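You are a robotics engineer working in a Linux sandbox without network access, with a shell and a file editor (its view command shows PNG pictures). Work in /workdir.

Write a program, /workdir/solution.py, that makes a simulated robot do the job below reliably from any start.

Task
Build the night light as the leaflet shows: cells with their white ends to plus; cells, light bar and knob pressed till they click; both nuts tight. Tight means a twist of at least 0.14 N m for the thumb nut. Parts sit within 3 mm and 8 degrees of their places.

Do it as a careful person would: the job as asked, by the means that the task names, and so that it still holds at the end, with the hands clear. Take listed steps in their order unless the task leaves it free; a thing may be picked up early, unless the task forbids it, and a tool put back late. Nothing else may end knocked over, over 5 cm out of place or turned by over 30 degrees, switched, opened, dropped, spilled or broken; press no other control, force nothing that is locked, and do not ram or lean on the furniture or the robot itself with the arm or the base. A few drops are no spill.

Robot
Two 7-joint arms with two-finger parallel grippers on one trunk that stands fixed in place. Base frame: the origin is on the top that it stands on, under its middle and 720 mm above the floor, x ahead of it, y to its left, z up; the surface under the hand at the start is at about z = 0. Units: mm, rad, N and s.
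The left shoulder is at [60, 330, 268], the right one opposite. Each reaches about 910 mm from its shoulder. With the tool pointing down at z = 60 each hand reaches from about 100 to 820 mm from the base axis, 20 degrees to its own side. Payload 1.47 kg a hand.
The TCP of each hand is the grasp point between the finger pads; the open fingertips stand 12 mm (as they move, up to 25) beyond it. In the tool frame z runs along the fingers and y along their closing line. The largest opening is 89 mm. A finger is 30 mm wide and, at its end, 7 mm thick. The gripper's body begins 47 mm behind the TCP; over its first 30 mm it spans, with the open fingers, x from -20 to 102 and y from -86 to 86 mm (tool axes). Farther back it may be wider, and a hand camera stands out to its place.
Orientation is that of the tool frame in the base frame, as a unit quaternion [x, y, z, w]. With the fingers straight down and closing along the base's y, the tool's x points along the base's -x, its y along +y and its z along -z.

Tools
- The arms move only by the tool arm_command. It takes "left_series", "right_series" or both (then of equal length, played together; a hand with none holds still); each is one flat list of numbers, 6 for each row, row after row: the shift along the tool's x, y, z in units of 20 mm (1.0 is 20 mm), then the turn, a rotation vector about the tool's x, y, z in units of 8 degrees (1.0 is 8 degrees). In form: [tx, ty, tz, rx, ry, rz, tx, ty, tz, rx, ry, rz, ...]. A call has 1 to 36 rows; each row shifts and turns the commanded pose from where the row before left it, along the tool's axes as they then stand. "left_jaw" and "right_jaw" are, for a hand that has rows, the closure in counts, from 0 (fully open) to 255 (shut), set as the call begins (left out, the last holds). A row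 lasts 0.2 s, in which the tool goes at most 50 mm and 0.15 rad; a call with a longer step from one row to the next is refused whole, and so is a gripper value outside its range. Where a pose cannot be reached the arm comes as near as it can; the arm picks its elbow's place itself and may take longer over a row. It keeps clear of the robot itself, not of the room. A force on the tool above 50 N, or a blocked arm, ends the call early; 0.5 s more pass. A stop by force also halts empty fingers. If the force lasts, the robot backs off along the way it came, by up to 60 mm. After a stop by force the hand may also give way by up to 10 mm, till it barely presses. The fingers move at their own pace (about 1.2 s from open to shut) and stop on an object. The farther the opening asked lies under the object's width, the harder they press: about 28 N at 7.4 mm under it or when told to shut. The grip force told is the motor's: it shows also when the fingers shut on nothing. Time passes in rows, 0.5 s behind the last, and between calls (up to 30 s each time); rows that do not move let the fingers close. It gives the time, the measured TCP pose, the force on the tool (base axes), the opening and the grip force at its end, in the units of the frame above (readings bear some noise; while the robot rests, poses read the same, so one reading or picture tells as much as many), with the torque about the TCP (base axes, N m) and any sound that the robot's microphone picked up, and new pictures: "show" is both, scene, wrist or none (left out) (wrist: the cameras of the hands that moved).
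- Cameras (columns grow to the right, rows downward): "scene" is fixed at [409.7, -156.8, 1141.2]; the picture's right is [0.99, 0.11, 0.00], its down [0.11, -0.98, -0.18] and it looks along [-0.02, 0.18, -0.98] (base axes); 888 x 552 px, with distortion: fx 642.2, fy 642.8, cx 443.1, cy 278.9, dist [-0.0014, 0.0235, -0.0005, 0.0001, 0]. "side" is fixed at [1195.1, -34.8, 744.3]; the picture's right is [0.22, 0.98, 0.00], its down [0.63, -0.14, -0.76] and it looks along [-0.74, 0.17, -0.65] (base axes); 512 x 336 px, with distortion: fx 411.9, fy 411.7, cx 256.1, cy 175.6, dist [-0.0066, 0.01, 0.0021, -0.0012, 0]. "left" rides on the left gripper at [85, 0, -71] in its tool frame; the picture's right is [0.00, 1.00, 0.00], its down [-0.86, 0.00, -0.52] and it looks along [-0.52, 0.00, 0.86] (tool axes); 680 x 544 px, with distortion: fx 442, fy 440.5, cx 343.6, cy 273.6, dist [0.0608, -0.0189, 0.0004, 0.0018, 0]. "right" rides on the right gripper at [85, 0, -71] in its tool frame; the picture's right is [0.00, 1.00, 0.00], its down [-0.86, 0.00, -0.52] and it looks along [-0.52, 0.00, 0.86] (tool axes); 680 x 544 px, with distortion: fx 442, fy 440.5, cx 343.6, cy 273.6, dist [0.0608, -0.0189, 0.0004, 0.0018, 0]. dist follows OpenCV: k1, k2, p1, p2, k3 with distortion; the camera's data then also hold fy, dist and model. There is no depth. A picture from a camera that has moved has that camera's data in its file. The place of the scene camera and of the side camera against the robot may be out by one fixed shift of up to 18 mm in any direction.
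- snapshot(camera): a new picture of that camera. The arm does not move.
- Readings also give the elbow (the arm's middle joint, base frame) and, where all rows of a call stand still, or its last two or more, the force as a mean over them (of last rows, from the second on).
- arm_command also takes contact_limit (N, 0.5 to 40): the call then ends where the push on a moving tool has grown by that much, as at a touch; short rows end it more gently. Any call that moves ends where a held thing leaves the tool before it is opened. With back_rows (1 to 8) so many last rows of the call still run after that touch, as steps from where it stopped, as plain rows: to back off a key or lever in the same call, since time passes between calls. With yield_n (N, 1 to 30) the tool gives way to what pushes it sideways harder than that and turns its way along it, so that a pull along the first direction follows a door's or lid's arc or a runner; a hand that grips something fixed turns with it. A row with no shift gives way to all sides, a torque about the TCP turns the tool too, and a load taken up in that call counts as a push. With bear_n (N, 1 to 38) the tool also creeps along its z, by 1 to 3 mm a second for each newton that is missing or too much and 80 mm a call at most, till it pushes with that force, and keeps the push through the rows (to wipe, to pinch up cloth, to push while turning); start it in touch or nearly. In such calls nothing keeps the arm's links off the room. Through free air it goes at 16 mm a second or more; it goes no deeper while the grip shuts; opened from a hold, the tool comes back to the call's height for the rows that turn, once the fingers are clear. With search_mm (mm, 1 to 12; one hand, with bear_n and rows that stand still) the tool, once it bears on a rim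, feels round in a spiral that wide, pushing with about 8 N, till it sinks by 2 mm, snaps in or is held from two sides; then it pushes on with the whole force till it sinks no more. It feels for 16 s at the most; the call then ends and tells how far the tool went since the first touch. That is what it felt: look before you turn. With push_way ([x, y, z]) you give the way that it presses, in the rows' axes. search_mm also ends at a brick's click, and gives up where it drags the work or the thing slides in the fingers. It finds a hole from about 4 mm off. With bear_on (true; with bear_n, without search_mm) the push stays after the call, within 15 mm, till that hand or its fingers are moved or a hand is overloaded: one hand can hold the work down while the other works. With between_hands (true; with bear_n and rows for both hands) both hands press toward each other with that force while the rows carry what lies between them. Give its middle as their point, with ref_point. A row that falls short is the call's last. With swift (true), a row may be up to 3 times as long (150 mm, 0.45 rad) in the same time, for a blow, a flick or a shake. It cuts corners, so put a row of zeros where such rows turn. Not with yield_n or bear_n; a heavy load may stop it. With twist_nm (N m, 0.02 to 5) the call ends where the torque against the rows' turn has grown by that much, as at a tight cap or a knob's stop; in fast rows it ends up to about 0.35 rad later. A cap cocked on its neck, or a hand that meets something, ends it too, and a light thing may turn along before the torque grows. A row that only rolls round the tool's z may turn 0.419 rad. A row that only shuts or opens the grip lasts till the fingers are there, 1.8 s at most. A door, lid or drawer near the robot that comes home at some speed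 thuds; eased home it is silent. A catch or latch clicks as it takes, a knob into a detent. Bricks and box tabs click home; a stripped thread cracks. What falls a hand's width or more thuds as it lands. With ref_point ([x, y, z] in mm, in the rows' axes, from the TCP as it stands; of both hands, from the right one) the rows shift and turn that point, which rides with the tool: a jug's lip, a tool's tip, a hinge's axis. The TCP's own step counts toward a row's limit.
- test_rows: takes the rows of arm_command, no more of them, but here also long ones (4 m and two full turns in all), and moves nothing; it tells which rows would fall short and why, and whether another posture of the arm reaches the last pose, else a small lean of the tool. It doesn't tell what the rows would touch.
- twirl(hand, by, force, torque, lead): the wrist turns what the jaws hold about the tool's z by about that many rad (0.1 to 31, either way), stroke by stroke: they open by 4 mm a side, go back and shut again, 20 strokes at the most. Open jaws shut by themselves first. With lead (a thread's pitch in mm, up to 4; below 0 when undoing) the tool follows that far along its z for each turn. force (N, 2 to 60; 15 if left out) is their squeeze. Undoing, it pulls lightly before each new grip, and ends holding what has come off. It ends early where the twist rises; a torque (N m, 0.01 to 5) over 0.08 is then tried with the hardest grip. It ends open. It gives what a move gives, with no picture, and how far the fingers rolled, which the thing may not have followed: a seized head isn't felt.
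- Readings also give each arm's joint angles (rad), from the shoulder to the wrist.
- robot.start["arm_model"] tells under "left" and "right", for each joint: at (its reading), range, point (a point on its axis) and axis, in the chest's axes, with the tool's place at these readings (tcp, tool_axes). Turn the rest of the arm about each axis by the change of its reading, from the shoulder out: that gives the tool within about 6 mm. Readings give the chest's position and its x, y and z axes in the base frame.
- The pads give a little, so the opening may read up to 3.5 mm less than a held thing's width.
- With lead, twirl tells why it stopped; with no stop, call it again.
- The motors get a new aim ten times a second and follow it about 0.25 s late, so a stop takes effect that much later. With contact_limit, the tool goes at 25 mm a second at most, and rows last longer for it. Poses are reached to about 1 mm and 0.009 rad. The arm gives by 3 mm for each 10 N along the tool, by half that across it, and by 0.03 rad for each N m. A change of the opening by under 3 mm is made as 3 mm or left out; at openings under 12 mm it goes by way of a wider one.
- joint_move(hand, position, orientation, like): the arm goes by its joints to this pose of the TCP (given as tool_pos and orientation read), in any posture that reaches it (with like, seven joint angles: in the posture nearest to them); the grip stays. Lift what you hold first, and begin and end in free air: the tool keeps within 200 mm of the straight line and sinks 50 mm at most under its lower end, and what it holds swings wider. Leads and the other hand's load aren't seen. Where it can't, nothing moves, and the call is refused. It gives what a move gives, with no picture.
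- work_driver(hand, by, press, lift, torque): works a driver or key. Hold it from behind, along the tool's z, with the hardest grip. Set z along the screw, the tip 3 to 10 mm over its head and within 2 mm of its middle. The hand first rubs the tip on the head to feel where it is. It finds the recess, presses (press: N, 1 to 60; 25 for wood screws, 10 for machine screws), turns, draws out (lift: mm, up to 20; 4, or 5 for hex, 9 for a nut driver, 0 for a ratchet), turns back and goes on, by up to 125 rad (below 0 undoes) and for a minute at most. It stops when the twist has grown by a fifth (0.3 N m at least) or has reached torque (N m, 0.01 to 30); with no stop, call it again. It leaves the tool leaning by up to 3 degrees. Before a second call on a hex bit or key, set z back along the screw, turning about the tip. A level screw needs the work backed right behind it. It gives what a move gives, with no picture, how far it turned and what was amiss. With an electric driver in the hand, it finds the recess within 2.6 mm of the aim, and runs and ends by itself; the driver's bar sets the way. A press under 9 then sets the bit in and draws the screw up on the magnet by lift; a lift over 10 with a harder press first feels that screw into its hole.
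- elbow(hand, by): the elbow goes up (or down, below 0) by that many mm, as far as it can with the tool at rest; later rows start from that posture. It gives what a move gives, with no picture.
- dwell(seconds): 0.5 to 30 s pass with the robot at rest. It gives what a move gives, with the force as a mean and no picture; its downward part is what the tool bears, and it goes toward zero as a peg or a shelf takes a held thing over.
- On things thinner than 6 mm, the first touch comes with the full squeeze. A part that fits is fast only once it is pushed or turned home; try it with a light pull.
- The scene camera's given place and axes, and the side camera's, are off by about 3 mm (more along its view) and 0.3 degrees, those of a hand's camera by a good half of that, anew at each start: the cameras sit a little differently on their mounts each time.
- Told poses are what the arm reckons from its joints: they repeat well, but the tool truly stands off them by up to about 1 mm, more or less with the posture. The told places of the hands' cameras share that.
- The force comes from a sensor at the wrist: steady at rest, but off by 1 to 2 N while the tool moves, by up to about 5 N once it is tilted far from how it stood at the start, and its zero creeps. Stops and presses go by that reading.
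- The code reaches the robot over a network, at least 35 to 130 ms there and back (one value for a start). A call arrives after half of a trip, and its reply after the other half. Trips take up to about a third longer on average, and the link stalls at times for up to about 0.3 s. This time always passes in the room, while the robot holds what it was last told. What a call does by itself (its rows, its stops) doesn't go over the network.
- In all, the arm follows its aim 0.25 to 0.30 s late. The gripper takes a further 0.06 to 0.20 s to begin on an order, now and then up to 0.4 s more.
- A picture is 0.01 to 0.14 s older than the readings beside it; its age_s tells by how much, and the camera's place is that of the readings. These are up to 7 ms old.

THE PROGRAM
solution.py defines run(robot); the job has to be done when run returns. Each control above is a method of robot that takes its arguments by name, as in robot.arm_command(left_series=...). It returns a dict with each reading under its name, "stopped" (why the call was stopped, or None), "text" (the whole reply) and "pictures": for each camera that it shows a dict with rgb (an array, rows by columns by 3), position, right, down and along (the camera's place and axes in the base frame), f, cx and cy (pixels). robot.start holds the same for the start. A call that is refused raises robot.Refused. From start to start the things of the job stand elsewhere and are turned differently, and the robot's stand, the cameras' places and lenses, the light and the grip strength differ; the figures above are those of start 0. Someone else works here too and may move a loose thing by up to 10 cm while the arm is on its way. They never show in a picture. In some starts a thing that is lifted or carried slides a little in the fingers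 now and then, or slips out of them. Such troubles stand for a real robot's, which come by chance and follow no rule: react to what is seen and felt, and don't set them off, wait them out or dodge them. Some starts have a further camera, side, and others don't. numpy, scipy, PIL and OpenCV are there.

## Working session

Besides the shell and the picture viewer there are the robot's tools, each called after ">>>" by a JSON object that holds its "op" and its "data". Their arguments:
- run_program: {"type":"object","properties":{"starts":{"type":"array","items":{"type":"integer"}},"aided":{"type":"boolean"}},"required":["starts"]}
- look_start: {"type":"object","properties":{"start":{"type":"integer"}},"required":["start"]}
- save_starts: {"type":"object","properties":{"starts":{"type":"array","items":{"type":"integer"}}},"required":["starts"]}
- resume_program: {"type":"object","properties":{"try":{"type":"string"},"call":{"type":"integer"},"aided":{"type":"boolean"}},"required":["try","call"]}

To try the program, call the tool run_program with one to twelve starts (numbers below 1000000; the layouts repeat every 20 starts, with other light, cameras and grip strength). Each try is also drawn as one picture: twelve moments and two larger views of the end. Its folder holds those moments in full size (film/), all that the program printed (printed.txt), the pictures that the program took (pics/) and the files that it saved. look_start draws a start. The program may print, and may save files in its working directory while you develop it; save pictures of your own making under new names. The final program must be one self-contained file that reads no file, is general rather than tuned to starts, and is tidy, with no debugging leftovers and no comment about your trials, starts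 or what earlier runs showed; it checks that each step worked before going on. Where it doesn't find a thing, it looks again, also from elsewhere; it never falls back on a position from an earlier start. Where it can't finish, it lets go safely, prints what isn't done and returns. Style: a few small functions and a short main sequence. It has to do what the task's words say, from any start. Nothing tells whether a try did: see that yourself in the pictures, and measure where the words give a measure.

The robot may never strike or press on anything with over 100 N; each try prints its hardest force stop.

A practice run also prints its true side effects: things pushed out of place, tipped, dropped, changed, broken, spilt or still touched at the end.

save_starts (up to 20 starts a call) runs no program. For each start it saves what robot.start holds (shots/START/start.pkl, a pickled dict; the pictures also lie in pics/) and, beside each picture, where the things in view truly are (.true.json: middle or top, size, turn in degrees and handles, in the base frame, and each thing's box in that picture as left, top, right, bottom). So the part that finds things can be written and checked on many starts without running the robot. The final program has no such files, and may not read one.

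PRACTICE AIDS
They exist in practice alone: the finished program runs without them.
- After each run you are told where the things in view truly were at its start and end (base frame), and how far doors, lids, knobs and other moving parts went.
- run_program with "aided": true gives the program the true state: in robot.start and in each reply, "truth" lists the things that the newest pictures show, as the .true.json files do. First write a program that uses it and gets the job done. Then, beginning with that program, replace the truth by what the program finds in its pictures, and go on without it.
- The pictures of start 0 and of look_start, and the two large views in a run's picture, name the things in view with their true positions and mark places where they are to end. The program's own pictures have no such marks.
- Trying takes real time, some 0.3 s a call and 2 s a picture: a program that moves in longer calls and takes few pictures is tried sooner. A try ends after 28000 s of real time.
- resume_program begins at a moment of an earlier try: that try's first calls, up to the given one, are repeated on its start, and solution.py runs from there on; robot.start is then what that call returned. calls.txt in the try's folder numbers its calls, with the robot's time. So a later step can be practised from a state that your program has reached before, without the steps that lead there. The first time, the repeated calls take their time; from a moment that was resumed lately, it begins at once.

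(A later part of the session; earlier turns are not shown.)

```bash
cd /workdir; cat src/e_bench.py; cat dev/dbg.py
```

```text
# ------------------------------------------------------------------------------------------------------------- bench

SURE, LIKELY = 0.6, 0.45
SURVEY_TURNS = (0, 0.5, -0.5)
SURVEY_SPOTS = [(230, 130, 430), (520, 150, 380)]
LOOSE = [COVER, *PANELS, BAR, NUT, NUT, CELL, CELL, KNOB]


class Bench:
    """The two arms, the things known to be on the table, and the parts among them that are built onto the base."""

    def __init__(self, robot):
        self.arms = [Arm(robot, "right"), Arm(robot, "left")]
        self.things, self.built = [Thing(TABLE), Thing(STAND), Thing(BERTH), Thing(UNSEEN)], []
        self.out, self.board, self.base = self.arms[1], None, None
        self.setbacks, self.dice = 0, np.random.default_rng(0)

    def whim(self):
        """A random cost that grows with the setbacks, so that what failed is not tried the same way again."""
        return self.dice.random() * min(self.setbacks, 3)

    def others(self, *things):
        """The things on the table but these."""
        return [thing for thing in self.things if thing not in (*things, *(arm.held for arm in self.arms))]

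    def loose(self, kind):
        return [thing for thing in self.others(*self.built) if thing.kind is kind]

    def room(self, parts, limit, *ignored):
        """How far the parts are from the things on the table, up to the limit."""
        for part, thing in product(parts, self.others(*ignored)):
            limit = part.room_to(thing, limit)
        return limit

    def link_room(self, arm, joints):
        """How far the arm's links are from the tall things and from the other arm, when that is parked."""
        tall = [apply(thing.frame, thing.kind.surface) for thing in self.things if thing.kind in (STAND, LEAFLET, UNSEEN)]
        links, parked = arm.links(joints), self.arms[arm is self.arms[0]].parked_links
        return min(cdist(links, np.vstack(tall)).min(), cdist(links, parked).min() - LINK_RADIUS) - LINK_RADIUS

    def posture(self, arm, tool):
        """Joint angles that reach the tool frame with the links clear, or None."""
        best, most = None, 8
        for swing in (0, 0.3, 0.6, 0.9, 1.2, -0.3, -0.6):
            joints = arm.solve(tool, arm.rough_joints(tool, swing))
            room = -1 if joints is None else self.link_room(arm, joints)
            if room > most:
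                best, most = joints, room
            if most > 35 or (best is None and joints is None and swing > 0):
                break
        return best

    def strain(self, arm, tool, lift=90):
        """The cost of reaching the tool frame: for a stretched or folded elbow, a wound-up wrist and near obstacles."""
        joints = self.posture(arm, tool)
        if joints is None or arm.solve(raised(tool, lift), joints) is None:
            return np.inf
        cramped = max(0, 35 - self.link_room(arm, joints))
        return 5 * max(0, 1.5 - joints[3]) + 10 * max(0, joints[3] - 2.8) + abs(joints[6]) / 5 + cramped / 6

    def is_clear(self, arm, start, end, margins):
        for joints in np.linspace(start, end, int(abs(end - start).max() / 0.06) + 3)[1:-1]:
            hand = arm.hand(arm.chain(joints)[2])
            if self.room(hand, margins[0]) < margins[0] or self.link_room(arm, joints) < margins[1]:
                return False
        return True

    def route(self, arm, goal):
        """Postures that lead to the goal clear of everything: up, across and down."""
        ends = [arm.joints, arm.parked_joints if goal is arm.parking else self.posture(arm, goal)]
        if ends[1] is None:
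            raise Trouble("a pose is out of reach")
        rooms = np.min([(self.room(arm.hand(arm.chain(end)[2]), 15), self.link_room(arm, end)) for end in ends], 0)
        floor = 100 if norm((goal - arm.tool)[:2, 3]) > 80 else 0
        lifts = [np.maximum((0, 40, 90, 160, 240, 330), floor - frame[2, 3]) for frame in (arm.tool, goal)]
        stops = [[arm.solve(raised(frame, lift), joints) if lift else joints for lift in heights]
                 for frame, joints, heights in zip((arm.tool, goal), ends, lifts)]
        for wanted, (first, second) in product((15, 6), sorted(product(range(6), repeat=2), key=sum)):
            route, margins = [ends[0], stops[0][first], stops[1][second], ends[1]], np.minimum(rooms, wanted) - 2
            if all(joints is not None for joints in route) and all(
                    self.is_clear(arm, route[n], route[n + 1], margins) for n in (1, 0, 2)):
                return route
        raise Trouble("no clear way was found")

    def follow(self, arm, goal):
        route = self.route(arm, goal)
        steps = [joints for start, end in zip(route, route[1:]) if start is not end
                 for joints in np.linspace(start, end, int(abs(end - start)[:6].max() / 0.8) + 2)[1:]]
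        for joints in steps:
            if arm.swing(joints, goal if joints is steps[-1] else arm.chain(joints)[2]):
                raise Trouble("the arm was stopped on its way")

    def park(self):
        if self.out:
            self.follow(self.out, self.out.parking)
        self.out = None

    def travel(self, arm, goal):
        """Takes the tool to the goal, with the other arm out of the way."""
        if self.out is not arm:
            self.park()
        self.out = arm
        self.follow(arm, goal)

    def survey(self, turn=0.0):
        """Views of the whole table from high up, by the cameras of the empty hands."""
        views = []
        for arm in (arm for arm in self.arms if not arm.held):
            own = []
            for x, y, z in SURVEY_SPOTS:
                self.travel(arm, downward((x + 40 * abs(turn), -y * arm.inward, z), turn * arm.inward, 0.54))
                if arm.gap < OPEN - 1:
                    arm.grip(OPEN)
                own.append(arm.look())
            if arm.camera is CAMERA:
                arm.calibrate(own)
            views += own
        return views

    def take_stock(self):
        """Finds the board, the leaflet and all parts, and looks closer at the parts that are in doubt."""
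        for arm in self.arms:
            arm.move(raised(arm.tool, max(0, 380 - arm.tool[2, 3])), 30)
        views, supports, fixtures = [], {}, self.things[:-1]
        for turn in SURVEY_TURNS:
            views += self.survey(turn)
            self.board, support = search(BOARD, views, fixtures)[0]
            if support > LIKELY - 0.1:
                break
        else:
            raise Trouble("the board was not found")
        align(views, self.board, fixtures)
        self.things = [*fixtures, self.board]
        for kind in (LEAFLET, BASE, *LOOSE):
            thing, supports[thing] = search(kind, views, self.things)[0]
            self.things.append(thing)
        self.base = self.loose(BASE)[0]
        for thing, support in supports.items():
            if thing.kind is BASE or (thing.kind in LOOSE and support < SURE):
                self.locate(thing)

    def build_in(self, thing):
        """Notes that the part is in its place. With the cover on, the base hides what is under it."""
        self.built.append(thing)
        if thing.kind is COVER:
            self.things, self.built, self.base.kind = self.others(*self.built), [], COVERED_BASE

    def viewpoint(self, thing, earlier):
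        """The best arm and tool frame for a close look at the thing, from another side than the earlier views."""
        options = []
        for arm, extra, tilt, yaw in product(self.arms, (0, 70, 150), (0, -0.3, 0.3), np.arange(12) * pi / 6):
            distance = 150 + thing.kind.radius + extra
            tool = downward(thing.middle, yaw, tilt) @ pose(-apply(CAMERA, (0, 0, distance)))
            alike = max([0, *(abs(view.frame[:3, 0] @ tool[:3, 1] + 0.1) for view in earlier)])
            cost = extra / 70 + 2 * abs(tilt) + 6 * alike + 2 * (arm is not self.out) + norm(turn_of(inv(arm.tool) @ tool)) / 3
            cost += self.whim()
            options += [] if arm.held else [(cost, arm, tool)]
        best = (99, None, None)
        for cost, arm, tool in sorted(options, key=lambda option: option[0]):
            if cost < best[0] and self.room(arm.hand(tool), 20) >= 20:
                eye, points = apply(tool, CAMERA[:3, 3]), apply(thing.frame, thing.kind.surface[::7])
                hidden = np.any([other.kind.crossed(other.local(eye), other.local(points), -1)
                                 for other in self.others(thing, self.base, *self.built)], 0)
                best = min(best, (cost + 6 * hidden.mean() + self.strain(arm, tool, 50) / 2, arm, tool), key=lambda option: option[0])
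        if best[1] is None:
            raise Trouble(f"the {thing.kind.name} cannot be looked at")
        return best[1:]

    def look_at(self, thing, views):
        arm, tool = self.viewpoint(thing, views)
        self.travel(arm, tool)
        return [*views, arm.look()]

    def on_base(self, thing):
        return (abs(self.base.local(thing.middle)[:2]) < BASE.half[:2]).all() and thing.kind in LOOSE

    def shift(self, thing, frame):
        """Notes that the thing is at this frame. All that is on the base goes along with it."""
        change = frame @ inv(thing.frame)
        for part in [thing, *filter(self.on_base, self.others() if thing is self.base else ())]:
            part.frame = change @ part.frame

    def refit(self, thing, views, guesses=(), reaches=(5, 3, 1.5, 0.8)):
        """Measures the thing anew, and tells whether the views show it."""
        if thing in (self.board, self.base):
            self.shift(thing, pose((*thing.frame[:2, 3], thing.kind.level), (0, 0, yaw_of(thing.frame))))
        found, support = settle(thing.kind, [thing.frame, *guesses], views, self.others(thing), reaches)
        if thing.kind in (CELL, KNOB, NUT):
            found.frame = levelled(found.frame, thing.kind.middle, 0 if thing.kind is CELL else 2)
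        if support > LIKELY:
            self.shift(thing, found.frame)
        return support > LIKELY

    def measure(self, thing):
        """Looks at the thing and its neighbours from two sides or more; returns the views, and whether they show it."""
        views = self.look_at(thing, self.look_at(thing, []))
        for other in self.others(thing, *self.built):
            if other.kind in (BOARD, self.base.kind, BAR, CELL, KNOB) and other.room_to(thing, 30) < 30:
                self.refit(other, views)
        seen = self.refit(thing, views, rest_guesses(thing))
        if seen and thing.kind in (KNOB, NUT) and lean_of(thing.frame) > 0.25:
            views = self.look_at(thing, self.look_at(thing, views))
            seen = self.refit(thing, views, rest_guesses(thing))
        return views, seen

    def locate(self, thing):
        """Measures the thing; where it is not seen, searches for it nearby and then all over the table."""
        views, seen = self.measure(thing)
        if not seen and self.on_base(thing):
            self.locate(self.base)
            views, seen = self.measure(thing)
        for turn in () if seen else (None, *SURVEY_TURNS[::-1]):
            views, tried = views if turn is None else self.survey(turn), []
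            others = self.others(thing, *(self.built if thing is self.base else ()))
            for found, support in search(thing.kind, views, others):
                if support > LIKELY - 0.1 and all(norm(found.middle - place) > 15 for place in tried):
                    tried.append(found.middle)
                    self.shift(thing, found.frame)
                    if self.measure(thing)[1]:
                        return
        if not seen:
            raise Trouble(f"the {thing.kind.name} was not found")


def rest_guesses(thing):
    """Other ways in which the thing may lie on its spot."""
    if thing.kind not in (CELL, KNOB, NUT, BAR):
        return []
    heading = yaw_of(thing.frame)
    rests = [pose(turn=(0, 0, heading + flip)) @ rest for rest in thing.kind.rests for flip in (0, pi)[:1 + (thing.kind is CELL)]]
    return [moved(rest, thing.middle - apply(rest, thing.kind.middle)) for rest in rests]


# ---- debugging appendix (not part of the final program)
import time as _time, traceback as _tb, pickle as _pk
_LOG = open("log.txt", "w", buffering=1)
_S = dict(calls=0, clock=0.0, truth={}, views=[], t0=_time.time())
_NAMES = {'board': 'board', 'leaflet': 'leaflet', 'base': 'light base', 'light bar': 'bar', 'thumb nut': 'nut'}
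def _f(a, n=1): return '[' + ' '.join(f'{x:.{n}f}' for x in np.ravel(a)) + ']'
def _log(*a): print(f"#{_S['calls']} {_S['clock']:.0f}s", *a, file=_LOG)
def _fr(kind, F): return f"{_f(apply(F, kind.middle))} yaw {np.degrees(np.arctan2(-F[0,1], F[1,1])):.1f} lean {np.degrees(lean_of(F)):.1f}"
def _vs(kind, F):
    c = [t for t in _S['truth'].get(_NAMES.get(kind.name, kind.name), [])]
    if not c: return ''
    t = min(c, key=lambda t: norm(t['centre'] - apply(F, kind.middle)))
    return f" | d {_f(apply(F, kind.middle) - t['centre'])} yaw {t['yaw']:.0f} tilt {t['tilt']}"
class _Robot:
    def __init__(s, robot): s.r = robot; s.start = robot.start; s.note(robot.start)
    def note(s, r):
        _S['clock'] = r.get('clock', _S['clock'])
        for k in ('board', 'leaflet', 'light base', 'cover', 'bar', 'nut', 'cell', 'knob', 'forest panel', 'mountain panel', 'sun panel'):
            c = [t for t in r.get('truth', []) if k in t['name'].replace('night light kit', 'kit')]
            if c: _S['truth'][k] = c
    def __getattr__(s, name):
        def call(**k):
            _S['calls'] += 1
            try: r = getattr(s.r, name)(**k)
            except s.r.Refused as e:
                _log('REFUSED', name, e); raise
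            s.note(r)
            x = ' | '.join(l for l in r['text'].split('\n') if l and not l.startswith(('left_', 'right_', 'chest', 'clock', 'left joints', 'right joints', 'picture')))
            if x and (r['stopped'] or 'heard' in x or 'reach' in x): _log('    >>', x[:200])
            return r
        return s.r.Refused if name == 'Refused' else call
def _wrap(owner, name, after):
    g = globals(); f = g[name] if owner is None else getattr(owner, name)
    def w(*a, **k):
        t = _time.process_time(); r = f(*a, **k); m = after(r, *a, **k)
        dt = _time.process_time() - t
        if m: _log(m + (f' ({dt:.0f} cpu)' if dt > 3 else ''))
        return r
    if owner is None: g[name] = w
    else: setattr(owner, name, w)
def _st(a): return f"{a.side[0]} {_f(a.tool[:3,3])} gap {a.gap} F {_f(a.force - a.zero)} Mz {a.moment[2]}"
_wrap(None, 'search', lambda r, kind, views, others: f"search {kind.name} {r[0][1]:.2f} {_fr(kind, r[0][0].frame)}{_vs(kind, r[0][0].frame)}")
_settle = settle
def settle(kind, guesses, views, others, reaches):
    r = _settle(kind, guesses, views, others, reaches); _S['support'] = r[1]; _S['found'] = r[0].frame; return r
_wrap(Bench, 'refit', lambda r, b, t, views, *a, **k: f"  refit {t.kind.name} n{len(views)} {_S['support']:.2f} {_fr(t.kind, _S['found'])}{_vs(t.kind, _S['found'])}")
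_fit = fit
def fit(*a, **k):
    r = _fit(*a, **k); _S['fit'] = r; return r
_wrap(None, 'refit_held', lambda r, a, v: f"  held {r:.2f} in tool {_f(apply(a.grasp, a.held.kind.middle))} turn {_f(np.degrees(turn_of(a.grasp @ inv(_S['held0']))))} {_fr(a.held.kind, v.hand[1].frame)}{_vs(a.held.kind, v.hand[1].frame)}")
_wrap(None, 'plan_grip', lambda r, b, t, *a: f"plan {t.kind.name} {'direct' if a else 'detour'} {r.cost:.1f} " + (f"{r.arm.side} gap {r.gap:.0f} grip {_f(r.grip[:3,3])} z {_f(r.grip[:3,2],2)} tool z {_f((t.frame @ r.take_turn @ r.grip)[:3,2],2)}" if r.arm else ''))
_wrap(None, 'release', lambda r, a: "released")
_wrap(None, 'height_in_seat', lambda r, t, T: f"seat? {t.kind.name} {r:.1f} miss {_f(t.middle - apply(T, t.kind.middle))}")
def _picked(r, b, t, p):
    a = p.arm; _S['held0'] = a.grasp; return f"picked {t.kind.name} last look {_S['fit'][1]:.2f} {_fr(t.kind, t.frame)} in tool {_f(apply(a.grasp, t.kind.middle))} gap {a.gap} F {_f(a.force - a.zero)}"
_wrap(None, 'pick', _picked)
_wrap(Bench, 'follow', lambda r, b, a, g: f"   go {a.side[0]} {_f(g[:3,3],0)} q {_f(a.joints)} links {b.link_room(a, a.joints):.0f}")
_wrap(Arm, 'reach', lambda r, a, g: f"   reach err {_f((a.tool - g)[:3,3])} {_st(a)}")
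_wrap(Arm, 'touch', lambda r, a, s: f"   touch {r} {_st(a)}")
_wrap(Arm, 'push', lambda r, a, f: f"   push {f} {_st(a)}")
_wrap(Arm, 'roll', lambda r, a, ang, *x, **k: f"   roll {ang:.2f} {r} yaw {yaw_of(a.tool):.2f} j1 {a.joints[0]:.1f} j7 {a.joints[6]:.2f} links {_S['bench'].link_room(a, a.joints):.0f} {_st(a)}")
_wrap(Arm, 'calibrate', lambda r, a, v: f"calibrate {_f((a.camera - CAMERA)[:3,3], 2)} {_S['fit'][1]:.2f}")
_wrap(None, 'install', lambda r, b, k, *a: f"=== DONE {k.name}")
def _looked(v, a):
    _S['views'].append(dict(call=_S['calls'], side=a.side, frame=v.frame, tool=a.tool, gap=a.gap, held=a.held and (a.held.kind.name, a.grasp),
        things=[(t.kind.name, t.frame) for t in _S['bench'].others()], truth=a.reply.get('truth')))
    _pk.dump(_S['views'], open('views.pkl', 'wb'))
_wrap(Arm, 'look', _looked)
_wrap(Bench, '__init__', lambda r, b, robot: _S.update(bench=b))
_Ti = Trouble.__init__
def _ti(s, m): _log('!!! TROUBLE', m); _Ti(s, m)
Trouble.__init__ = _ti
_run = run
def run(robot):
    try: _run(_Robot(robot))
    except Exception:
        _log(_tb.format_exc()); print('CRASH', _tb.format_exc()[-300:])
    _log(f'END real {_time.time() - _S["t0"]:.0f} cpu {_time.process_time():.0f}')
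```

```bash
cd /workdir; cat src/f_steps.py
```

```text
# ---------------------------------------------------------------------------------------------------------- handling

def grips(width, height, beyond, offsets=(0,), tilts=(0,), rolls=(0,), yaws=(0, pi)):
    """Grips across a part, as cost, width and tool frame; the fingertips go so far beyond a point at that height."""
    return [(abs(offset) / 15 + 4 * abs(tilt) + 3 * abs(roll), width,
             downward((0, 0, height), yaw, tilt) @ pose(turn=(roll, 0, 0))
             @ pose((offset, 0, beyond + 0.27 * width * abs(roll) - tip_reach(width))))
            for yaw, offset, tilt, roll in product(yaws, offsets, tilts, rolls)]


def either_way(*values):
    return [0, *values, *-np.array(values)]


def righting_grips(width, height):
    """Grips on a round part from any side, costed by how far from upright the hand can set it down."""
    return [(abs(offset) / 15 + 15 * max(0, tilt - 1.15, -0.7 - tilt), *grips(width, height, 4, [offset], [tilt])[0][1:])
            for offset, tilt in product(either_way(4, 8), np.arange(-2.8, 3.3, 0.2))]


# turns leave a part the same; grips serve to build it in, spare grips only to move it to a free spot;
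# entry is how far above its seat it may first meet something, and slack how far above the seat it rests unpressed.
Handling = namedtuple("Handling", "turns grips spare entry slack")
ROUND = [pose(turn=(0, 0, angle)) for angle in np.arange(24) * pi / 12]
ROLLED = [pose((0, 0, 6.9), (angle, 0, 0)) @ pose((0, 0, -6.9)) for angle in either_way(0.15)]
HANDLING = {
    CELL: Handling(ROLLED, grips(13.8, 6.9, 3.5, either_way(6, 12), either_way(0.15, 0.3)),
                   grips(13.8, 6.9, 3.5, either_way(18, 26), either_way(0.3)) + grips(13.8, 6.9, -0.5, either_way(8), (0.4, -0.4))
                   + grips(49, 6.9, 3.5, either_way(4, 9), yaws=(pi / 2, -pi / 2)), 13, 8.5),
    BAR: Handling(BOTH_WAYS, grips(35.8, 9.9, 4.3, either_way(15, 30), either_way(0.15), either_way(0.2, 0.4)),
                  grips(35.8, 9.9, 4.3, either_way(50), either_way(0.15), either_way(0.2, 0.4)), 8, 6),
    COVER: Handling([np.eye(4)], grips(59, 26, 10, either_way(15)), grips(59, 30, 5, either_way(35)), 49, 2),
    NUT: Handling(ROUND, grips(22, 9.5, 4.5, either_way(4, 8), yaws=[0]), righting_grips(22, 9.5), 11, 7),
    KNOB: Handling(ROUND, grips(21, 9, 4, either_way(4, 8), yaws=[0]), righting_grips(21, 8), 11, 5),
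    **{kind: Handling([np.eye(4)], grips(4, height, 5), [], 13, 6) for kind, height in zip(PANELS, (23, 66, 96))},
}
Plan = namedtuple("Plan", "cost arm width gap grip take_turn put_turn", defaults=[None] * 6)


def rate_tool(bench, tool, gaps, thing):
    """The cost of closing the fingers with the tool at this frame, for leaning and for being near other things."""
    lean, room = pi - lean_of(tool), 4 * (lean_of(tool) > pi - 1)
    for gap, back in zip((*gaps, gaps[0]), (0, 0, 20)):
        room = room > 0.3 and bench.room([Thing(hand_kind(round(gap)), tool @ pose((0, 0, -back)))], room, thing)
    return (4 - room) ** 2 / 3 + 3 * lean + 10 * max(0, lean - 0.3) if room > 0.3 else np.inf


def cheapest(bench, tools, gaps, thing):
    """For each arm, the cost and the index of the cheapest among these tool frames."""
    best = {arm: (np.inf, 0) for arm in bench.arms}
    rated = [(rate_tool(bench, tool, gaps, thing) + bench.whim(), n) for n, tool in enumerate(tools)]
    for (cost, n), arm in product(sorted(rated), best):
        if cost < best[arm][0]:
            best[arm] = min(best[arm], (cost + bench.strain(arm, tools[n]), n))
    return best


def plan_grip(bench, thing, target=None):
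    """The best way to take the thing and put it at the target; with no target, to take it only."""
    handling, best = HANDLING[thing.kind], Plan(np.inf)
    options = [(cost + extra, width, width + play, grip) for play, extra in ((13, 0), (7, 1.5))
               for cost, width, grip in handling.grips + handling.spare * (target is None)]
    for cost, width, gap, grip in sorted(options, key=lambda option: option[0]):
        if cost > best.cost:
            break
        takes = cheapest(bench, [thing.frame @ turn @ grip for turn in handling.turns], (gap, width), thing)
        puts = dict.fromkeys(takes, (0, 0))
        if target is not None and cost + min(takes.values())[0] < best.cost:
            tools = [raised(target, handling.slack) @ turn @ grip for turn in handling.turns]
            puts = cheapest(bench, tools, (width + 8, width), thing)
        for arm in bench.arms:
            total = cost + takes[arm][0] + puts[arm][0] + 0.7 * (arm is not bench.out)
            if total < best.cost:
                best = Plan(total, arm, width, gap, grip, handling.turns[takes[arm][1]], handling.turns[puts[arm][1]])
    return best


def pick(bench, thing, plan):
    """Takes the thing after a last look at it, and lifts it."""
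    arm, name = plan.arm, thing.kind.name
    arm.grip(plan.gap)
    bench.travel(arm, thing.frame @ plan.take_turn @ plan.grip @ pose((0, 0, -45)))
    belief = stiffness((3, 3, 0.5), (0.01, 0.01, 0.03))
    thing.frame, support = fit(thing.kind, thing.frame, belief, [arm.look()], bench.others(thing))
    if support < LIKELY:
        raise Trouble(f"the {name} is not where it was")
    goal = thing.frame @ plan.take_turn @ plan.grip
    arm.reach(goal @ pose((0, 0, -26 if thing.kind in (COVER, *PANELS) else -16)))
    if arm.touch(goal[:3, 2] * (inv(arm.tool) @ goal)[2, 3]):
        arm.move(raised(arm.aim, 0.7))
    deep_enough = (inv(arm.tool) @ goal)[2, 3] < 2.5
    if deep_enough:
        arm.grip(0)
    if not deep_enough or not -4 < arm.gap - plan.width < 2:
        arm.grip(plan.gap)
        arm.move(goal @ pose((0, 0, -45)))
        raise Trouble(f"the {name} was not caught")
    in_hand = inv(arm.tool) @ thing.frame @ plan.take_turn
    arm.held, arm.taken_at = thing, arm.aim
    arm.grasp = moved(in_hand, (0, -apply(in_hand, thing.kind.middle)[1], 0))
    arm.move(raised(arm.aim, 20), 4)
    arm.move(raised(arm.aim, 30))


def free_spot(bench, arm):
    """A tool frame that has the held part on a free spot of the board, as upright as the hand can turn it."""
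    held, spots = Thing(arm.held.kind, arm.grasp), apply(bench.board.frame, grid(np.arange(-250, 251, 25), np.arange(-110, 111, 22), [0]))
    tilt = min(np.arange(-0.4, 0.86, 0.05), key=lambda tilt: lean_of(downward((0, 0, 0), 0, tilt) @ held.frame))
    for spot in sorted(spots, key=lambda spot: norm(spot - (440, 0, 0)) + norm(spot - arm.tool[:3, 3]) / 2):
        if bench.room([Thing(CLEARING, pose(spot))], 4) < 4:
            continue
        tools = [downward((0, 0, 0), yaw, tilt) for yaw in np.arange(12) * pi / 6]
        for tool in sorted(tools, key=lambda tool: norm(turn_of(inv(arm.tool) @ tool))):
            lowest = min(apply(part.frame, part.kind.surface)[:, 2].min() for part in arm.hand(tool))
            tool = moved(tool, (*(spot - apply(tool, held.middle))[:2], BOARD_TOP - lowest))
            if bench.room(arm.hand(raised(tool, 8), arm.gap + 10), 7) >= 7 and bench.strain(arm, tool) < 3:
                return tool
    raise Trouble("there is no free spot")


def release(arm):
    """Opens the fingers a little and draws them back."""
    arm.held.frame, arm.held = arm.tool @ arm.grasp, None
    arm.grip(max(arm.gap + 10, 14))
    arm.move(arm.aim @ pose((0, 0, -55)))


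def set_down(bench, arm, tool):
    """Lowers the held part till it rests, with the tool near this frame, and lets go."""
    bench.travel(arm, raised(tool, 35))
    arm.reach(raised(tool, 18))
    arm.touch((0, 0, -22))
    release(arm)


def refit_held(arm, view):
    """Measures how the part sits in the fingers."""
    kind, tool = arm.held.kind, view.hand[0].frame
    shifts, turns = ((0.7, 0.4, 3), (0.005, 0.003, 0.004)) if kind in PANELS else ((3, 0.4, 2), (0.005, 0.03, 0.004))
    belief, held = stiffness(shifts, np.add(turns, (0.1 * (kind is BAR), 0, 0)), tool), view.hand.pop()
    frame, support = fit(kind, held.frame, belief, [view], [], (4, 2.5, 1.5, 0.8))
    view.hand.append(Thing(kind, frame))
    arm.grasp = inv(tool) @ frame
    return support


def put(bench, arm, anchor, seat):
    """Lowers the held part into its seat, which is given in the anchor's frame, and leaves it gripped."""
    handling = HANDLING[arm.held.kind]

    def goal(height):
        return raised(anchor.frame @ seat @ inv(arm.grasp), height)

    def aside():
        options = [goal(handling.entry + 30) @ pose((0, side, 0)) for side in (-45, 45)]
        return max(options, key=lambda tool: (bench.posture(arm, tool) is not None, bench.room(arm.hand(tool), 20),
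                                              anchor.local(tool[:3, 3])[1]))

    bench.travel(arm, aside())
    views = [arm.look()]
    refit_held(arm, views[0])
    if not bench.refit(anchor, views, reaches=(8, 5, 3, 1.5, 0.8)):
        raise Trouble(f"the {anchor.kind.name} is not where it was")
    for offset in [(0, 0), (1, 0), (-1, 0), (0, 1), (0, -1), (2, 0), (-2, 0)]:
        bench.travel(arm, goal(handling.entry + 14))
        views = [views[0], arm.look()]
        refit_held(arm, views[1])
        bench.refit(anchor, views, reaches=(3, 1.5, 0.8))
        arm.reach(goal(handling.entry + 5) @ pose((*offset, 0)))
        for _ in range(3):
            arm.touch((0, 0, (goal(-3) - arm.tool)[2, 3]))
            if (arm.tool - goal(0))[2, 3] < handling.slack:
                return
            arm.push(4)
        arm.move(raised(arm.aim, handling.entry + 8), 4)
    raise Trouble(f"the {arm.held.kind.name} does not go in")


def come_over(bench, thing, gaps, height):
    """Brings the handiest arm over the thing; returns it, and the tool frame with the fingertips at that height."""
    place = (*thing.middle[:2], height + tip_reach(gaps[1]))
    tools = [downward(place, yaw_of(bench.base.frame) + n * pi / 2) for n in range(4)]
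    best = cheapest(bench, tools, gaps, thing)
    arm = min(best, key=lambda arm: best[arm][0] + 0.7 * (arm is not bench.out))
    above = raised(tools[best[arm][1]], thing.middle[2] + thing.kind.half[2] - height + 5)
    arm.grip(gaps[0])
    bench.travel(arm, raised(above, 30))
    arm.reach(above)
    return arm, tools[best[arm][1]]


def press(bench, thing):
    """Presses the part with shut fingers till it clicks."""
    arm, _ = come_over(bench, thing, (0, 0), thing.middle[2] + thing.kind.half[2])
    clicks = arm.clicks
    touched = arm.touch((0, 0, -10))
    for force in range(5, 45 * touched, 5):
        arm.push(force)
        if arm.clicks > clicks and force >= 20:
            break
    arm.push(5)
    arm.push(0)
    arm.move(raised(arm.aim, 45))
    return touched


def turn_nut(arm):
    """One stroke on a gripped nut, bearing on it to hold the base still. Tells whether the nut is tight."""
    arm.push(10)
    tight = arm.roll(4, 0.12, twist_nm=0.06)
    if tight:
        for force in (10, 18, 22):
            arm.push(force)
        tight = arm.roll(0.8, 0.02, twist_nm=0.2)
    arm.push(0)
    return tight


def tighten(bench, nut):
    """Screws the nut down stroke by stroke, and tells whether it came tight."""
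    arm, tool = come_over(bench, nut, (32, 22), bench.base.frame[2, 3] + 54)
    tight, strokes = False, 0 if arm.touch((0, 0, (tool - arm.tool)[2, 3])) else 16
    while strokes and not tight:
        arm.roll(-2 - arm.inward * arm.joints[6])
        arm.reach(moved(arm.aim, (tool - arm.aim)[:3, 3]))
        arm.grip(0)
        strokes = (strokes - 1) * (abs(arm.gap - 21.5) < 2)
        tight = strokes and turn_nut(arm)
        arm.grip(32)
    arm.move(raised(arm.tool, 45))
    return tight


# --------------------------------------------------------------------------------------------------------------- job

STEPS = [
    (CELL, (29.5, 18, 14.1)), (CELL, (-29.5, 18, 14.1)), (BAR, (0, 18, 23)), (COVER, (0, 18, 10)),
    (NUT, (-84, 18, 48)), (NUT, (84, 18, 48)), (KNOB, (0, -30, 13)),
    *[(kind, (0, y, 40)) for kind, y in zip(PANELS, (3, 18, 33))],
]
FASTEN = {CELL: press, BAR: press, KNOB: press, NUT: tighten}


def height_in_seat(thing, target):
    """How far the part stands above its seat; infinite where it is not in the seat's mouth, or the wrong way round."""
    miss = thing.middle - apply(target, thing.kind.middle)
    askew = min(norm(turn_of(inv(target @ turn) @ thing.frame)) for turn in HANDLING[thing.kind].turns)
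    return miss[2] if norm(miss[:2]) < 2.8 and askew < 0.25 and -3 < miss[2] < HANDLING[thing.kind].slack else np.inf


def move_aside(bench, thing):
    """Takes the part to a free spot, or first the loose part that keeps the fingers from it."""
    near = [part for kind in (CELL, BAR, KNOB, NUT, COVER) for part in bench.loose(kind) if part.room_to(thing, 25) < 25]
    for part in sorted(near, key=lambda part: (part is not thing, part.room_to(thing, 25))):
        plan = plan_grip(bench, part)
        if plan.arm:
            pick(bench, part, plan)
            return set_down(bench, plan.arm, free_spot(bench, plan.arm))
    raise Trouble(f"no grip was found for the {thing.kind.name}")


def bring(bench, thing, seat):
    """Puts the part in its seat; where it is awkward to grip as that needs, it is only moved aside."""
    plan = plan_grip(bench, thing, bench.base.frame @ seat)
    if not plan.arm or (thing.kind not in PANELS and plan.cost > 5 and plan.cost > plan_grip(bench, thing).cost + 5):
        return move_aside(bench, thing)
    pick(bench, thing, plan)
    put(bench, plan.arm, bench.base, seat @ plan.put_turn)
    plan.arm.grasp = plan.arm.grasp @ inv(plan.put_turn)
    release(plan.arm)


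def let_go(bench):
    """Puts a part that is still in the fingers back where it was taken, or failing that down where it is."""
    arm = bench.out
    try:
        if arm and arm.held and arm.held.kind in PANELS:
            put(bench, arm, bench.board, inv(bench.board.frame) @ arm.held.frame)
            release(arm)
        elif arm and arm.held:
            set_down(bench, arm, arm.taken_at)
    except Trouble:
        if arm.held:
            arm.touch((0, 0, -arm.tool[2, 3]))
            release(arm)


def install(bench, kind, seat):
    """Brings a part of this kind to its seat and fastens it, till a look shows it there."""
    thing, fastened, bench.setbacks = max(bench.loose(kind), key=lambda thing: thing.middle[2]), False, 0
    for attempt in range(14):
        try:
            if attempt and fastened is None:
                bench.locate(bench.base)
            bench.locate(thing)
            height = height_in_seat(thing, bench.base.frame @ seat)
            if height < 2.5 and (fastened or kind not in FASTEN):
                return bench.build_in(thing)
            if height < np.inf and kind in FASTEN:
                fastened = FASTEN[kind](bench, thing)
            else:
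                fastened = False
                bring(bench, thing, seat)
        except Trouble as trouble:
            print(trouble)
            let_go(bench)
            fastened, bench.setbacks = None, bench.setbacks + 1
            if bench.setbacks > 5:
                break
    raise Trouble(f"the {kind.name} could not be put in its place")


def run(robot):
    bench, to_do = Bench(robot), list(STEPS)
    try:
        bench.take_stock()
        for kind, place in STEPS:
            install(bench, kind, pose(place))
            to_do.pop(0)
    except (Trouble, robot.Refused) as trouble:
        print(f"{trouble}; not done:", ", ".join(kind.name for kind, _ in to_do))
        let_go(bench)
    try:
        bench.park()
    except Trouble as trouble:
        print(trouble)
```

```bash
cd /workdir; cat dev/off.py; cat dev/fake.py; cat fk.sh lg.sh pr.sh; ls runs
```

```text
"""offline helpers: load the program's pieces and the saved pictures"""
import sys,json,glob,re,time,os
sys.path.insert(0,'/workdir')
exec(compile(''.join(open(f).read() for f in sorted(glob.glob('/workdir/src/*.py'))),'all','exec'),globals())
from mont import mont
CAM=np.eye(4); s_=0.517; c_=np.sqrt(1-s_**2)
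CAM[:3,:3]=np.column_stack([(0,1,0),(-c_,0,-s_),(-s_,0,c_)]); CAM[:3,3]=(85,0,-70.5)
def rundir(r): return glob.glob(f'/workdir/runs/{r:03d}_*')[0] if isinstance(r,int) else '/workdir/runs/'+r
def pic(r,name):
    d=rundir(r); j=json.load(open(f'{d}/pics/{name}.json')); j['rgb']=cv2.imread(f'{d}/pics/{name}.png')[:,:,::-1].copy(); return j
def mkview(r,name,gap=89,shift=(0,0,0)):
    j=pic(r,name); F=np.eye(4); F[:3,:3]=Rotation.from_matrix(np.column_stack([j['right'],j['down'],j['along']])).as_matrix(); F[:3,3]=j['position']
    tool=F@inv(CAM); v=View(j,moved(F,tool[:3,:3]@shift),[Thing(hand_kind(gap),tool)]); v.name=name; v.tool=tool; return v
def shots(s):
    tags=[l.split('[')[0][5:].strip() for l in open(f'/workdir/runs/008_start{s}/printed.txt') if l.startswith('SHOT')]
    p=sorted(f.split('/')[-1][:-4] for f in glob.glob(f'/workdir/runs/008_start{s}/pics/*.png') if not f.split('/')[-1].startswith('000'))
    return list(zip(tags,p))
def truths(s):
    out={}
    for f in glob.glob(f'/workdir/shots/{s%20}/pics/*.true.json')+glob.glob(f'/workdir/shots/{s%20+20}/pics/*.true.json'):
        for t in json.load(open(f))['things']: out[(t['name'],tuple(t['centre']))]=t
    return list(out.values())
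def draw(v,things,sc=1.5,gain=1.0,only=None):
    im=cv2.undistort(v.rgb[:,:,::-1],v.lens,v.distortion); im=cv2.convertScaleAbs(cv2.resize(im,None,fx=sc,fy=sc,interpolation=cv2.INTER_CUBIC),alpha=gain)
    for t in (only or things):
        i,p,n=outline(v,t,[o for o in list(things)+list(v.hand) if o is not t])
        for q in (v.project(p)[0]+.5)*sc-.5: cv2.circle(im,(int(round(q[0]*8)),int(round(q[1]*8))),6,(255,0,255),-1,cv2.LINE_AA,3)
    return im
def yawd(F): return np.degrees(np.arctan2(F[1,0],F[0,0]))
def tilt_of(F): return np.degrees(np.arccos(np.clip(F[2,2],-1,1)))
STARTS=(41,42,45,46,48,50,51,54,55,57)
def calib(r,names):
    vs=[View(pic(r,n),CAM.copy(),[]) for n in names]
    F,s=fit(OPEN_FINGERS,np.eye(4),stiffness((3,3,3),(1e-5,)*3),vs,[],(5,4,3,2,1,.6))
    return -F[:3,3],s
def load(s):
    r=f'008_start{s}'; sh=shots(s); cal={c:calib(r,[p for t,p in sh[:6] if c in p]) for c in ('left','right')}
    return [(t,mkview(r,p,shift=cal[p[4:]][0])) for t,p in sh],cal
import pickle
KINDS={k.name:k for k in (BOARD,LEAFLET,BASE,COVER,BAR,CELL,KNOB,NUT,*PANELS,TABLE,STAND,UNSEEN,BERTH)}
def rviews(r):
    out=[]
    names=sorted((f.split('/')[-1][:-4] for f in glob.glob(rundir(r)+'/pics/*.png') if '/000_' not in f),key=lambda n:int(n.split('_')[0]))
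    for d,name in zip(pickle.load(open(rundir(r)+'/views.pkl','rb')),names):
        hand=[Thing(hand_kind(round(d['gap'])),d['tool'])]+([Thing(KINDS[d['held'][0]],d['tool']@d['held'][1])] if d['held'] else [])
        v=View(pic(r,name),d['frame'],hand); v.d=d; v.call=d['call']; v.things=[Thing(COVERED_BASE if n=='base' and not any(m in ('cell','light bar') for m,_ in d['things']) else KINDS[n],F) for n,F in d['things'] if n in KINDS and n!='unseen']; out.append(v)
    for v in out:
        w=[w for w in out if w.d['side']==v.d['side']]
        if len(w)>2 and w.index(v)<2: v.frame=v.d['tool']@inv(w[-1].d['tool'])@w[-1].frame
    return out
def sheet_of(ims,cols,name='v/a.png'):
    h=max(i.shape[0] for i in ims); w=max(i.shape[1] for i in ims); ims=[cv2.copyMakeBorder(i,0,h-i.shape[0],0,w-i.shape[1],0) for i in ims]
    ims+=[np.zeros_like(ims[0])]*(-len(ims)%cols); cv2.imwrite('/workdir/'+name,np.vstack([np.hstack(ims[i:i+cols]) for i in range(0,len(ims),cols)]))
def crop(v,t,things,r=None,size=420,gain=1.0):
    p,d=v.project(t.middle); r=(r or t.kind.radius*1.5)*v.focus/d; sc=size/(2*r)
    im=cv2.undistort(v.rgb[:,:,::-1],v.lens,v.distortion); M=np.array([[sc,0,-(p[0]-r)*sc],[0,sc,-(p[1]-r)*sc]])
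    im=cv2.convertScaleAbs(cv2.warpAffine(im,M,(size,size),flags=cv2.INTER_CUBIC),alpha=gain)
    i,P,n=outline(v,t,[o for o in list(things)+list(v.hand) if o is not t])
    for q in (v.project(P)[0]-p+r)*sc: cv2.circle(im,(int(round(q[0]*8)),int(round(q[1]*8))),10,(255,0,255),-1,cv2.LINE_AA,3)
    return im
"""kinematic dry run of the planner on true layouts"""
from off import *
import pickle
KN={'board':BOARD,'leaflet':LEAFLET,'light base':BASE,'cover':COVER,'bar':BAR,'cell':CELL,'knob':KNOB,'nut':NUT,**{k.name:k for k in PANELS}}
def true_things(s):
    out=[]
    for t in truths(s):
        k=[v for n,v in KN.items() if n in t['name']][0]; yaw=np.radians(t['yaw']); F=pose(turn=(0,0,yaw))
        if k is BAR and t['tilt']>20: F=F@pose(turn=(np.radians(t['tilt']),0,0))
        if k is KNOB and t['tilt']>20: F=F@pose(turn=(np.radians(t['tilt']),0,0))
        if not any(o.kind is k and norm(o.middle-t['centre'])<5 for o in out): out.append(Thing(k,moved(F,t['centre']-apply(F,k.middle))))
    return out
class Rb:
    def __init__(s,n): s.start=pickle.load(open(f'/workdir/shots/{n%20}/start.pkl','rb'))
def swing(a,q,g): a.joints=q; a.tool=a.aim=g; N[0]+=1
def move(a,g,*x,**k):
    q=a.solve(g,a.joints)
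    if q is not None: a.joints=q
    a.tool=a.aim=g
N=[0]; Arm.swing=swing; Arm.move=move
def look(a):
    class V: frame=a.tool@CAMERA
    return V
Arm.look=look; Arm.calibrate=lambda a,v:None
def bench_for(s):
    b=Bench(Rb(s))
    for a in b.arms: a.move(raised(a.tool,380-a.tool[2,3]))
    b.survey(); b.things.pop(); b.things+=true_things(s); b.base=(b.loose(BASE) or [None])[0]; b.board=(b.loose(BOARD) or [0])[0]; return b
if __name__=='__main__':
  for s in map(int,sys.argv[1:]):
    b=bench_for(s); out=[]; t0=time.time()
    if not b.base: continue
    b.look_at(b.base,b.look_at(b.base,[]))
    for kind,place in STEPS:
        try:
            anchor=b.base; th=max(b.loose(kind),key=lambda t:t.middle[2]); b.look_at(th,b.look_at(th,[]))
            if kind in (KNOB,NUT): th.frame=levelled(th.frame,kind.middle,2)
            for _ in range(2):
                plan,det=plan_grip(b,th,anchor.frame@pose(place)),plan_grip(b,th); direct=plan.cost<det.cost+5
                if not direct: plan=det
                if not plan.arm: raise Trouble('no grip')
                arm=plan.arm; T=th.frame@plan.take_turn@plan.grip
                arm.gap=plan.gap; b.travel(arm,T@pose((0,0,-45))); arm.gap=plan.width; arm.held=th; arm.grasp=inv(plan.grip); b.things.remove(th); arm.move(raised(T,50))
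                out.append(f"{kind.name[:3]}{'' if direct else '>'}:{arm.side[0]}{plan.cost:.0f}"+(f"({plan.gap:.0f}/{plan.grip[0,3]:.0f}/{180-np.degrees(lean_of(T)):.0f})" if plan.cost>2.5 else ''))
                if direct: break
                G=free_spot(b,arm); b.travel(arm,raised(G,35)); F=G@arm.grasp; out.append(f'[lean {np.degrees(lean_of(F)):.0f}]'); arm.held=None; arm.move(G@pose((0,0,-55)))
                th=Thing(kind,pose((*apply(F,kind.middle)[:2],10),(0,0,np.arctan2(F[1,0],F[0,0])))); b.things.append(th)
            G=anchor.frame@pose(place)@plan.put_turn@plan.grip
            b.travel(arm,raised(G,HANDLING[kind].entry+14)); arm.held=None; arm.move(raised(G,60))
        except Trouble as e: out.append(f'{kind.name[:3]}:**{e}**'); b.things.remove(th) if th in b.things else 0
        for a in b.arms: a.held=None
        th=Thing(kind,anchor.frame@pose(place)); b.things.append(th); b.build_in(th)
    print(s,' '.join(out),f'{time.time()-t0:.0f}s',N[0],flush=True); N[0]=0
cd /workdir; (OMP_NUM_THREADS=1 python dev/fake.py 1 2 3 4 5 6 7 8 9 10 > v/o1.txt 2>&1 &  OMP_NUM_THREADS=1 python dev/fake.py 11 12 13 14 15 16 17 18 19 > v/o2.txt 2>&1; wait); cat v/o1.txt v/o2.txt
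#!/bin/bash
# lg.sh RUNPREFIX [grep -v pattern]
for d in /workdir/runs/$1*; do echo "== $d"; grep -Ev "${2:-^$}" $d/log.txt | cut -c1-${3:-220}; done
#!/bin/bash
cat runs/$(printf %03d $1)_*/printed.txt | grep -v '^left\|^right\|^chest' | sed 's/; the commanded pose now.*//; s/ (.* hand): the force on the tool changed by as much as was asked//' | cut -c1-${2:-300}
003_start6
004_start6
005_start12
006_start6
007_start26
008_start41
008_start42
008_start45
008_start46
008_start48
008_start50
008_start51
008_start54
008_start55
008_start57
009_start12
010_start12
010_start13
011_start13
011_start19
012_start56
012_start59
012_start61
012_start63
013_start44
014_start44
014_start45
014_start56
014_start59
014_start61
015_start44
015_start45
015_start59
015_start61
015_start62
015_start66
015_start74
015_start75
016_start44
```

```bash
cd /workdir; cat dev/r5.py dev/r6.py dev/r8.py dev/b1.py
```

```text
from off import *
r=sys.argv[1]; vs=rviews(r); calls=[int(c) for c in sys.argv[3:]]; kind=[k for n,k in KINDS.items() if sys.argv[2] in n][0]
ims=[]
for c in calls:
    i=int(np.argmin([abs(v.call-c) for v in vs])); v=vs[i]; T=vs[min(i+1,len(vs)-1)].things
    ims.append(draw(v,T,1.3,1.3,only=[t for t in T+v.hand[1:] if t.kind.name==kind.name or t in v.hand]))
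sheet_of(ims,2)
from off import *
# r6.py RUN kind size calls... : crops around a kind (pose from the following view's state), or the held part
r=sys.argv[1]; vs=rviews(r); size=int(sys.argv[3]); calls=[int(c) for c in sys.argv[4:]]; kind=[k for n,k in KINDS.items() if sys.argv[2] in n][0]
ims=[]
for c in calls:
    i=int(np.argmin([abs(v.call-c) for v in vs])); v=vs[i]; T=vs[min(i+1,len(vs)-1)].things
    t=min([t for t in T+v.hand[1:] if t.kind.name==kind.name] or [t for t in v.things if t.kind.name==kind.name],key=lambda t:norm(v.project(t.middle)[0]-(340,270)))
    ims.append(crop(v,t,T,t.kind.radius*1.15,size,1.2))
sheet_of(ims,min(len(ims),1400//size))
from off import *
# r8.py kind size gain RUN:call,call ... : plain crops round the TRUE place of a kind
name,size,gain=sys.argv[1],int(sys.argv[2]),float(sys.argv[3]); ims=[]
for a in sys.argv[4:]:
    r,calls=a.split(':'); vs=rviews(r); last=None
    for c in map(int,calls.split(',')):
        v=vs[int(np.argmin([abs(v.call-c) for v in vs]))]
        tr=[t for t in v.d['truth'] if name in t['name']]
        if not tr: continue
        t=min(tr,key=lambda t:norm(v.project(np.array(t['centre'],float))[0]-(340,270))); p,d=v.project(np.array(t['centre'],float))
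        R=max(t['size'])*.9*v.focus/d; sc=size/(2*R); im=cv2.undistort(v.rgb[:,:,::-1],v.lens,v.distortion)
        im=cv2.convertScaleAbs(cv2.warpAffine(im,np.array([[sc,0,-(p[0]-R)*sc],[0,sc,-(p[1]-R)*sc]]),(size,size),flags=cv2.INTER_CUBIC),alpha=gain)
        cv2.putText(im,f"{r[-2:]}#{v.call} t{t['tilt']}",(2,12),0,.45,(0,0,255)); ims.append(im)
sheet_of(ims,min(len(ims),1400//size))
from off import *
from collections import defaultdict
G=defaultdict(list); name=sys.argv[1]; S=[]
for r in sys.argv[2:]:
    vs=rviews(r)
    for i,v in enumerate(vs[:-1]):
        T=vs[i+1].things; c=[t for t in T if t.kind is globals()[name]]
        if not c or i<5: continue
        t=c[0]
        if norm(v.eye-t.middle)>330 or not v.shows(t.middle,100): continue
        oth=[o for o in T+v.hand if o is not t]
        F,s=fit(t.kind,t.frame,stiffness((5,5,.5),(1e-4,1e-4,.1)),[v],[o for o in T if o is not t],(2,1.5,.8))
        if s<.45: continue
        S.append(s); t=Thing(t.kind,F)
        E=find_edges(v,t,oth,1.5); m=(apply(F,E[:,:3])*E[:,3:6]).sum(1)+E[:,6]
        eye=t.local(v.eye)
        for p,mm,st in zip(E[:,:3],m,E[:,7]):
            d=eye-p
            if abs(p[0])>94.9: key=('end',round(p[2]),); a=np.degrees(np.arctan2(d[0]*np.sign(p[0]),d[2]))
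            elif abs(p[0])<90 and abs(p[1]-round(p[1]*20)/20)<1e-6 : key=(round(p[1],2),round(p[2])); a=np.degrees(np.arctan2(d[1]*(1 if p[1]>18 or (p[1]>0 and name=='COVER') else -1),d[2]))
            else: continue
            G[key+(int(a//20*20),)].append((mm,st))
print(len(S),np.mean(S))
for k in sorted(G,key=str):
    a=np.array(G[k])
    if len(a)>400: print(k,len(a),'strong %.2f'%(a[:,1]>.4).mean(),'median %.2f'%np.median(a[a[:,1]>.4,0]),'iqr %.2f'%np.subtract(*np.percentile(a[a[:,1]>.4,0],[75,25])))
```

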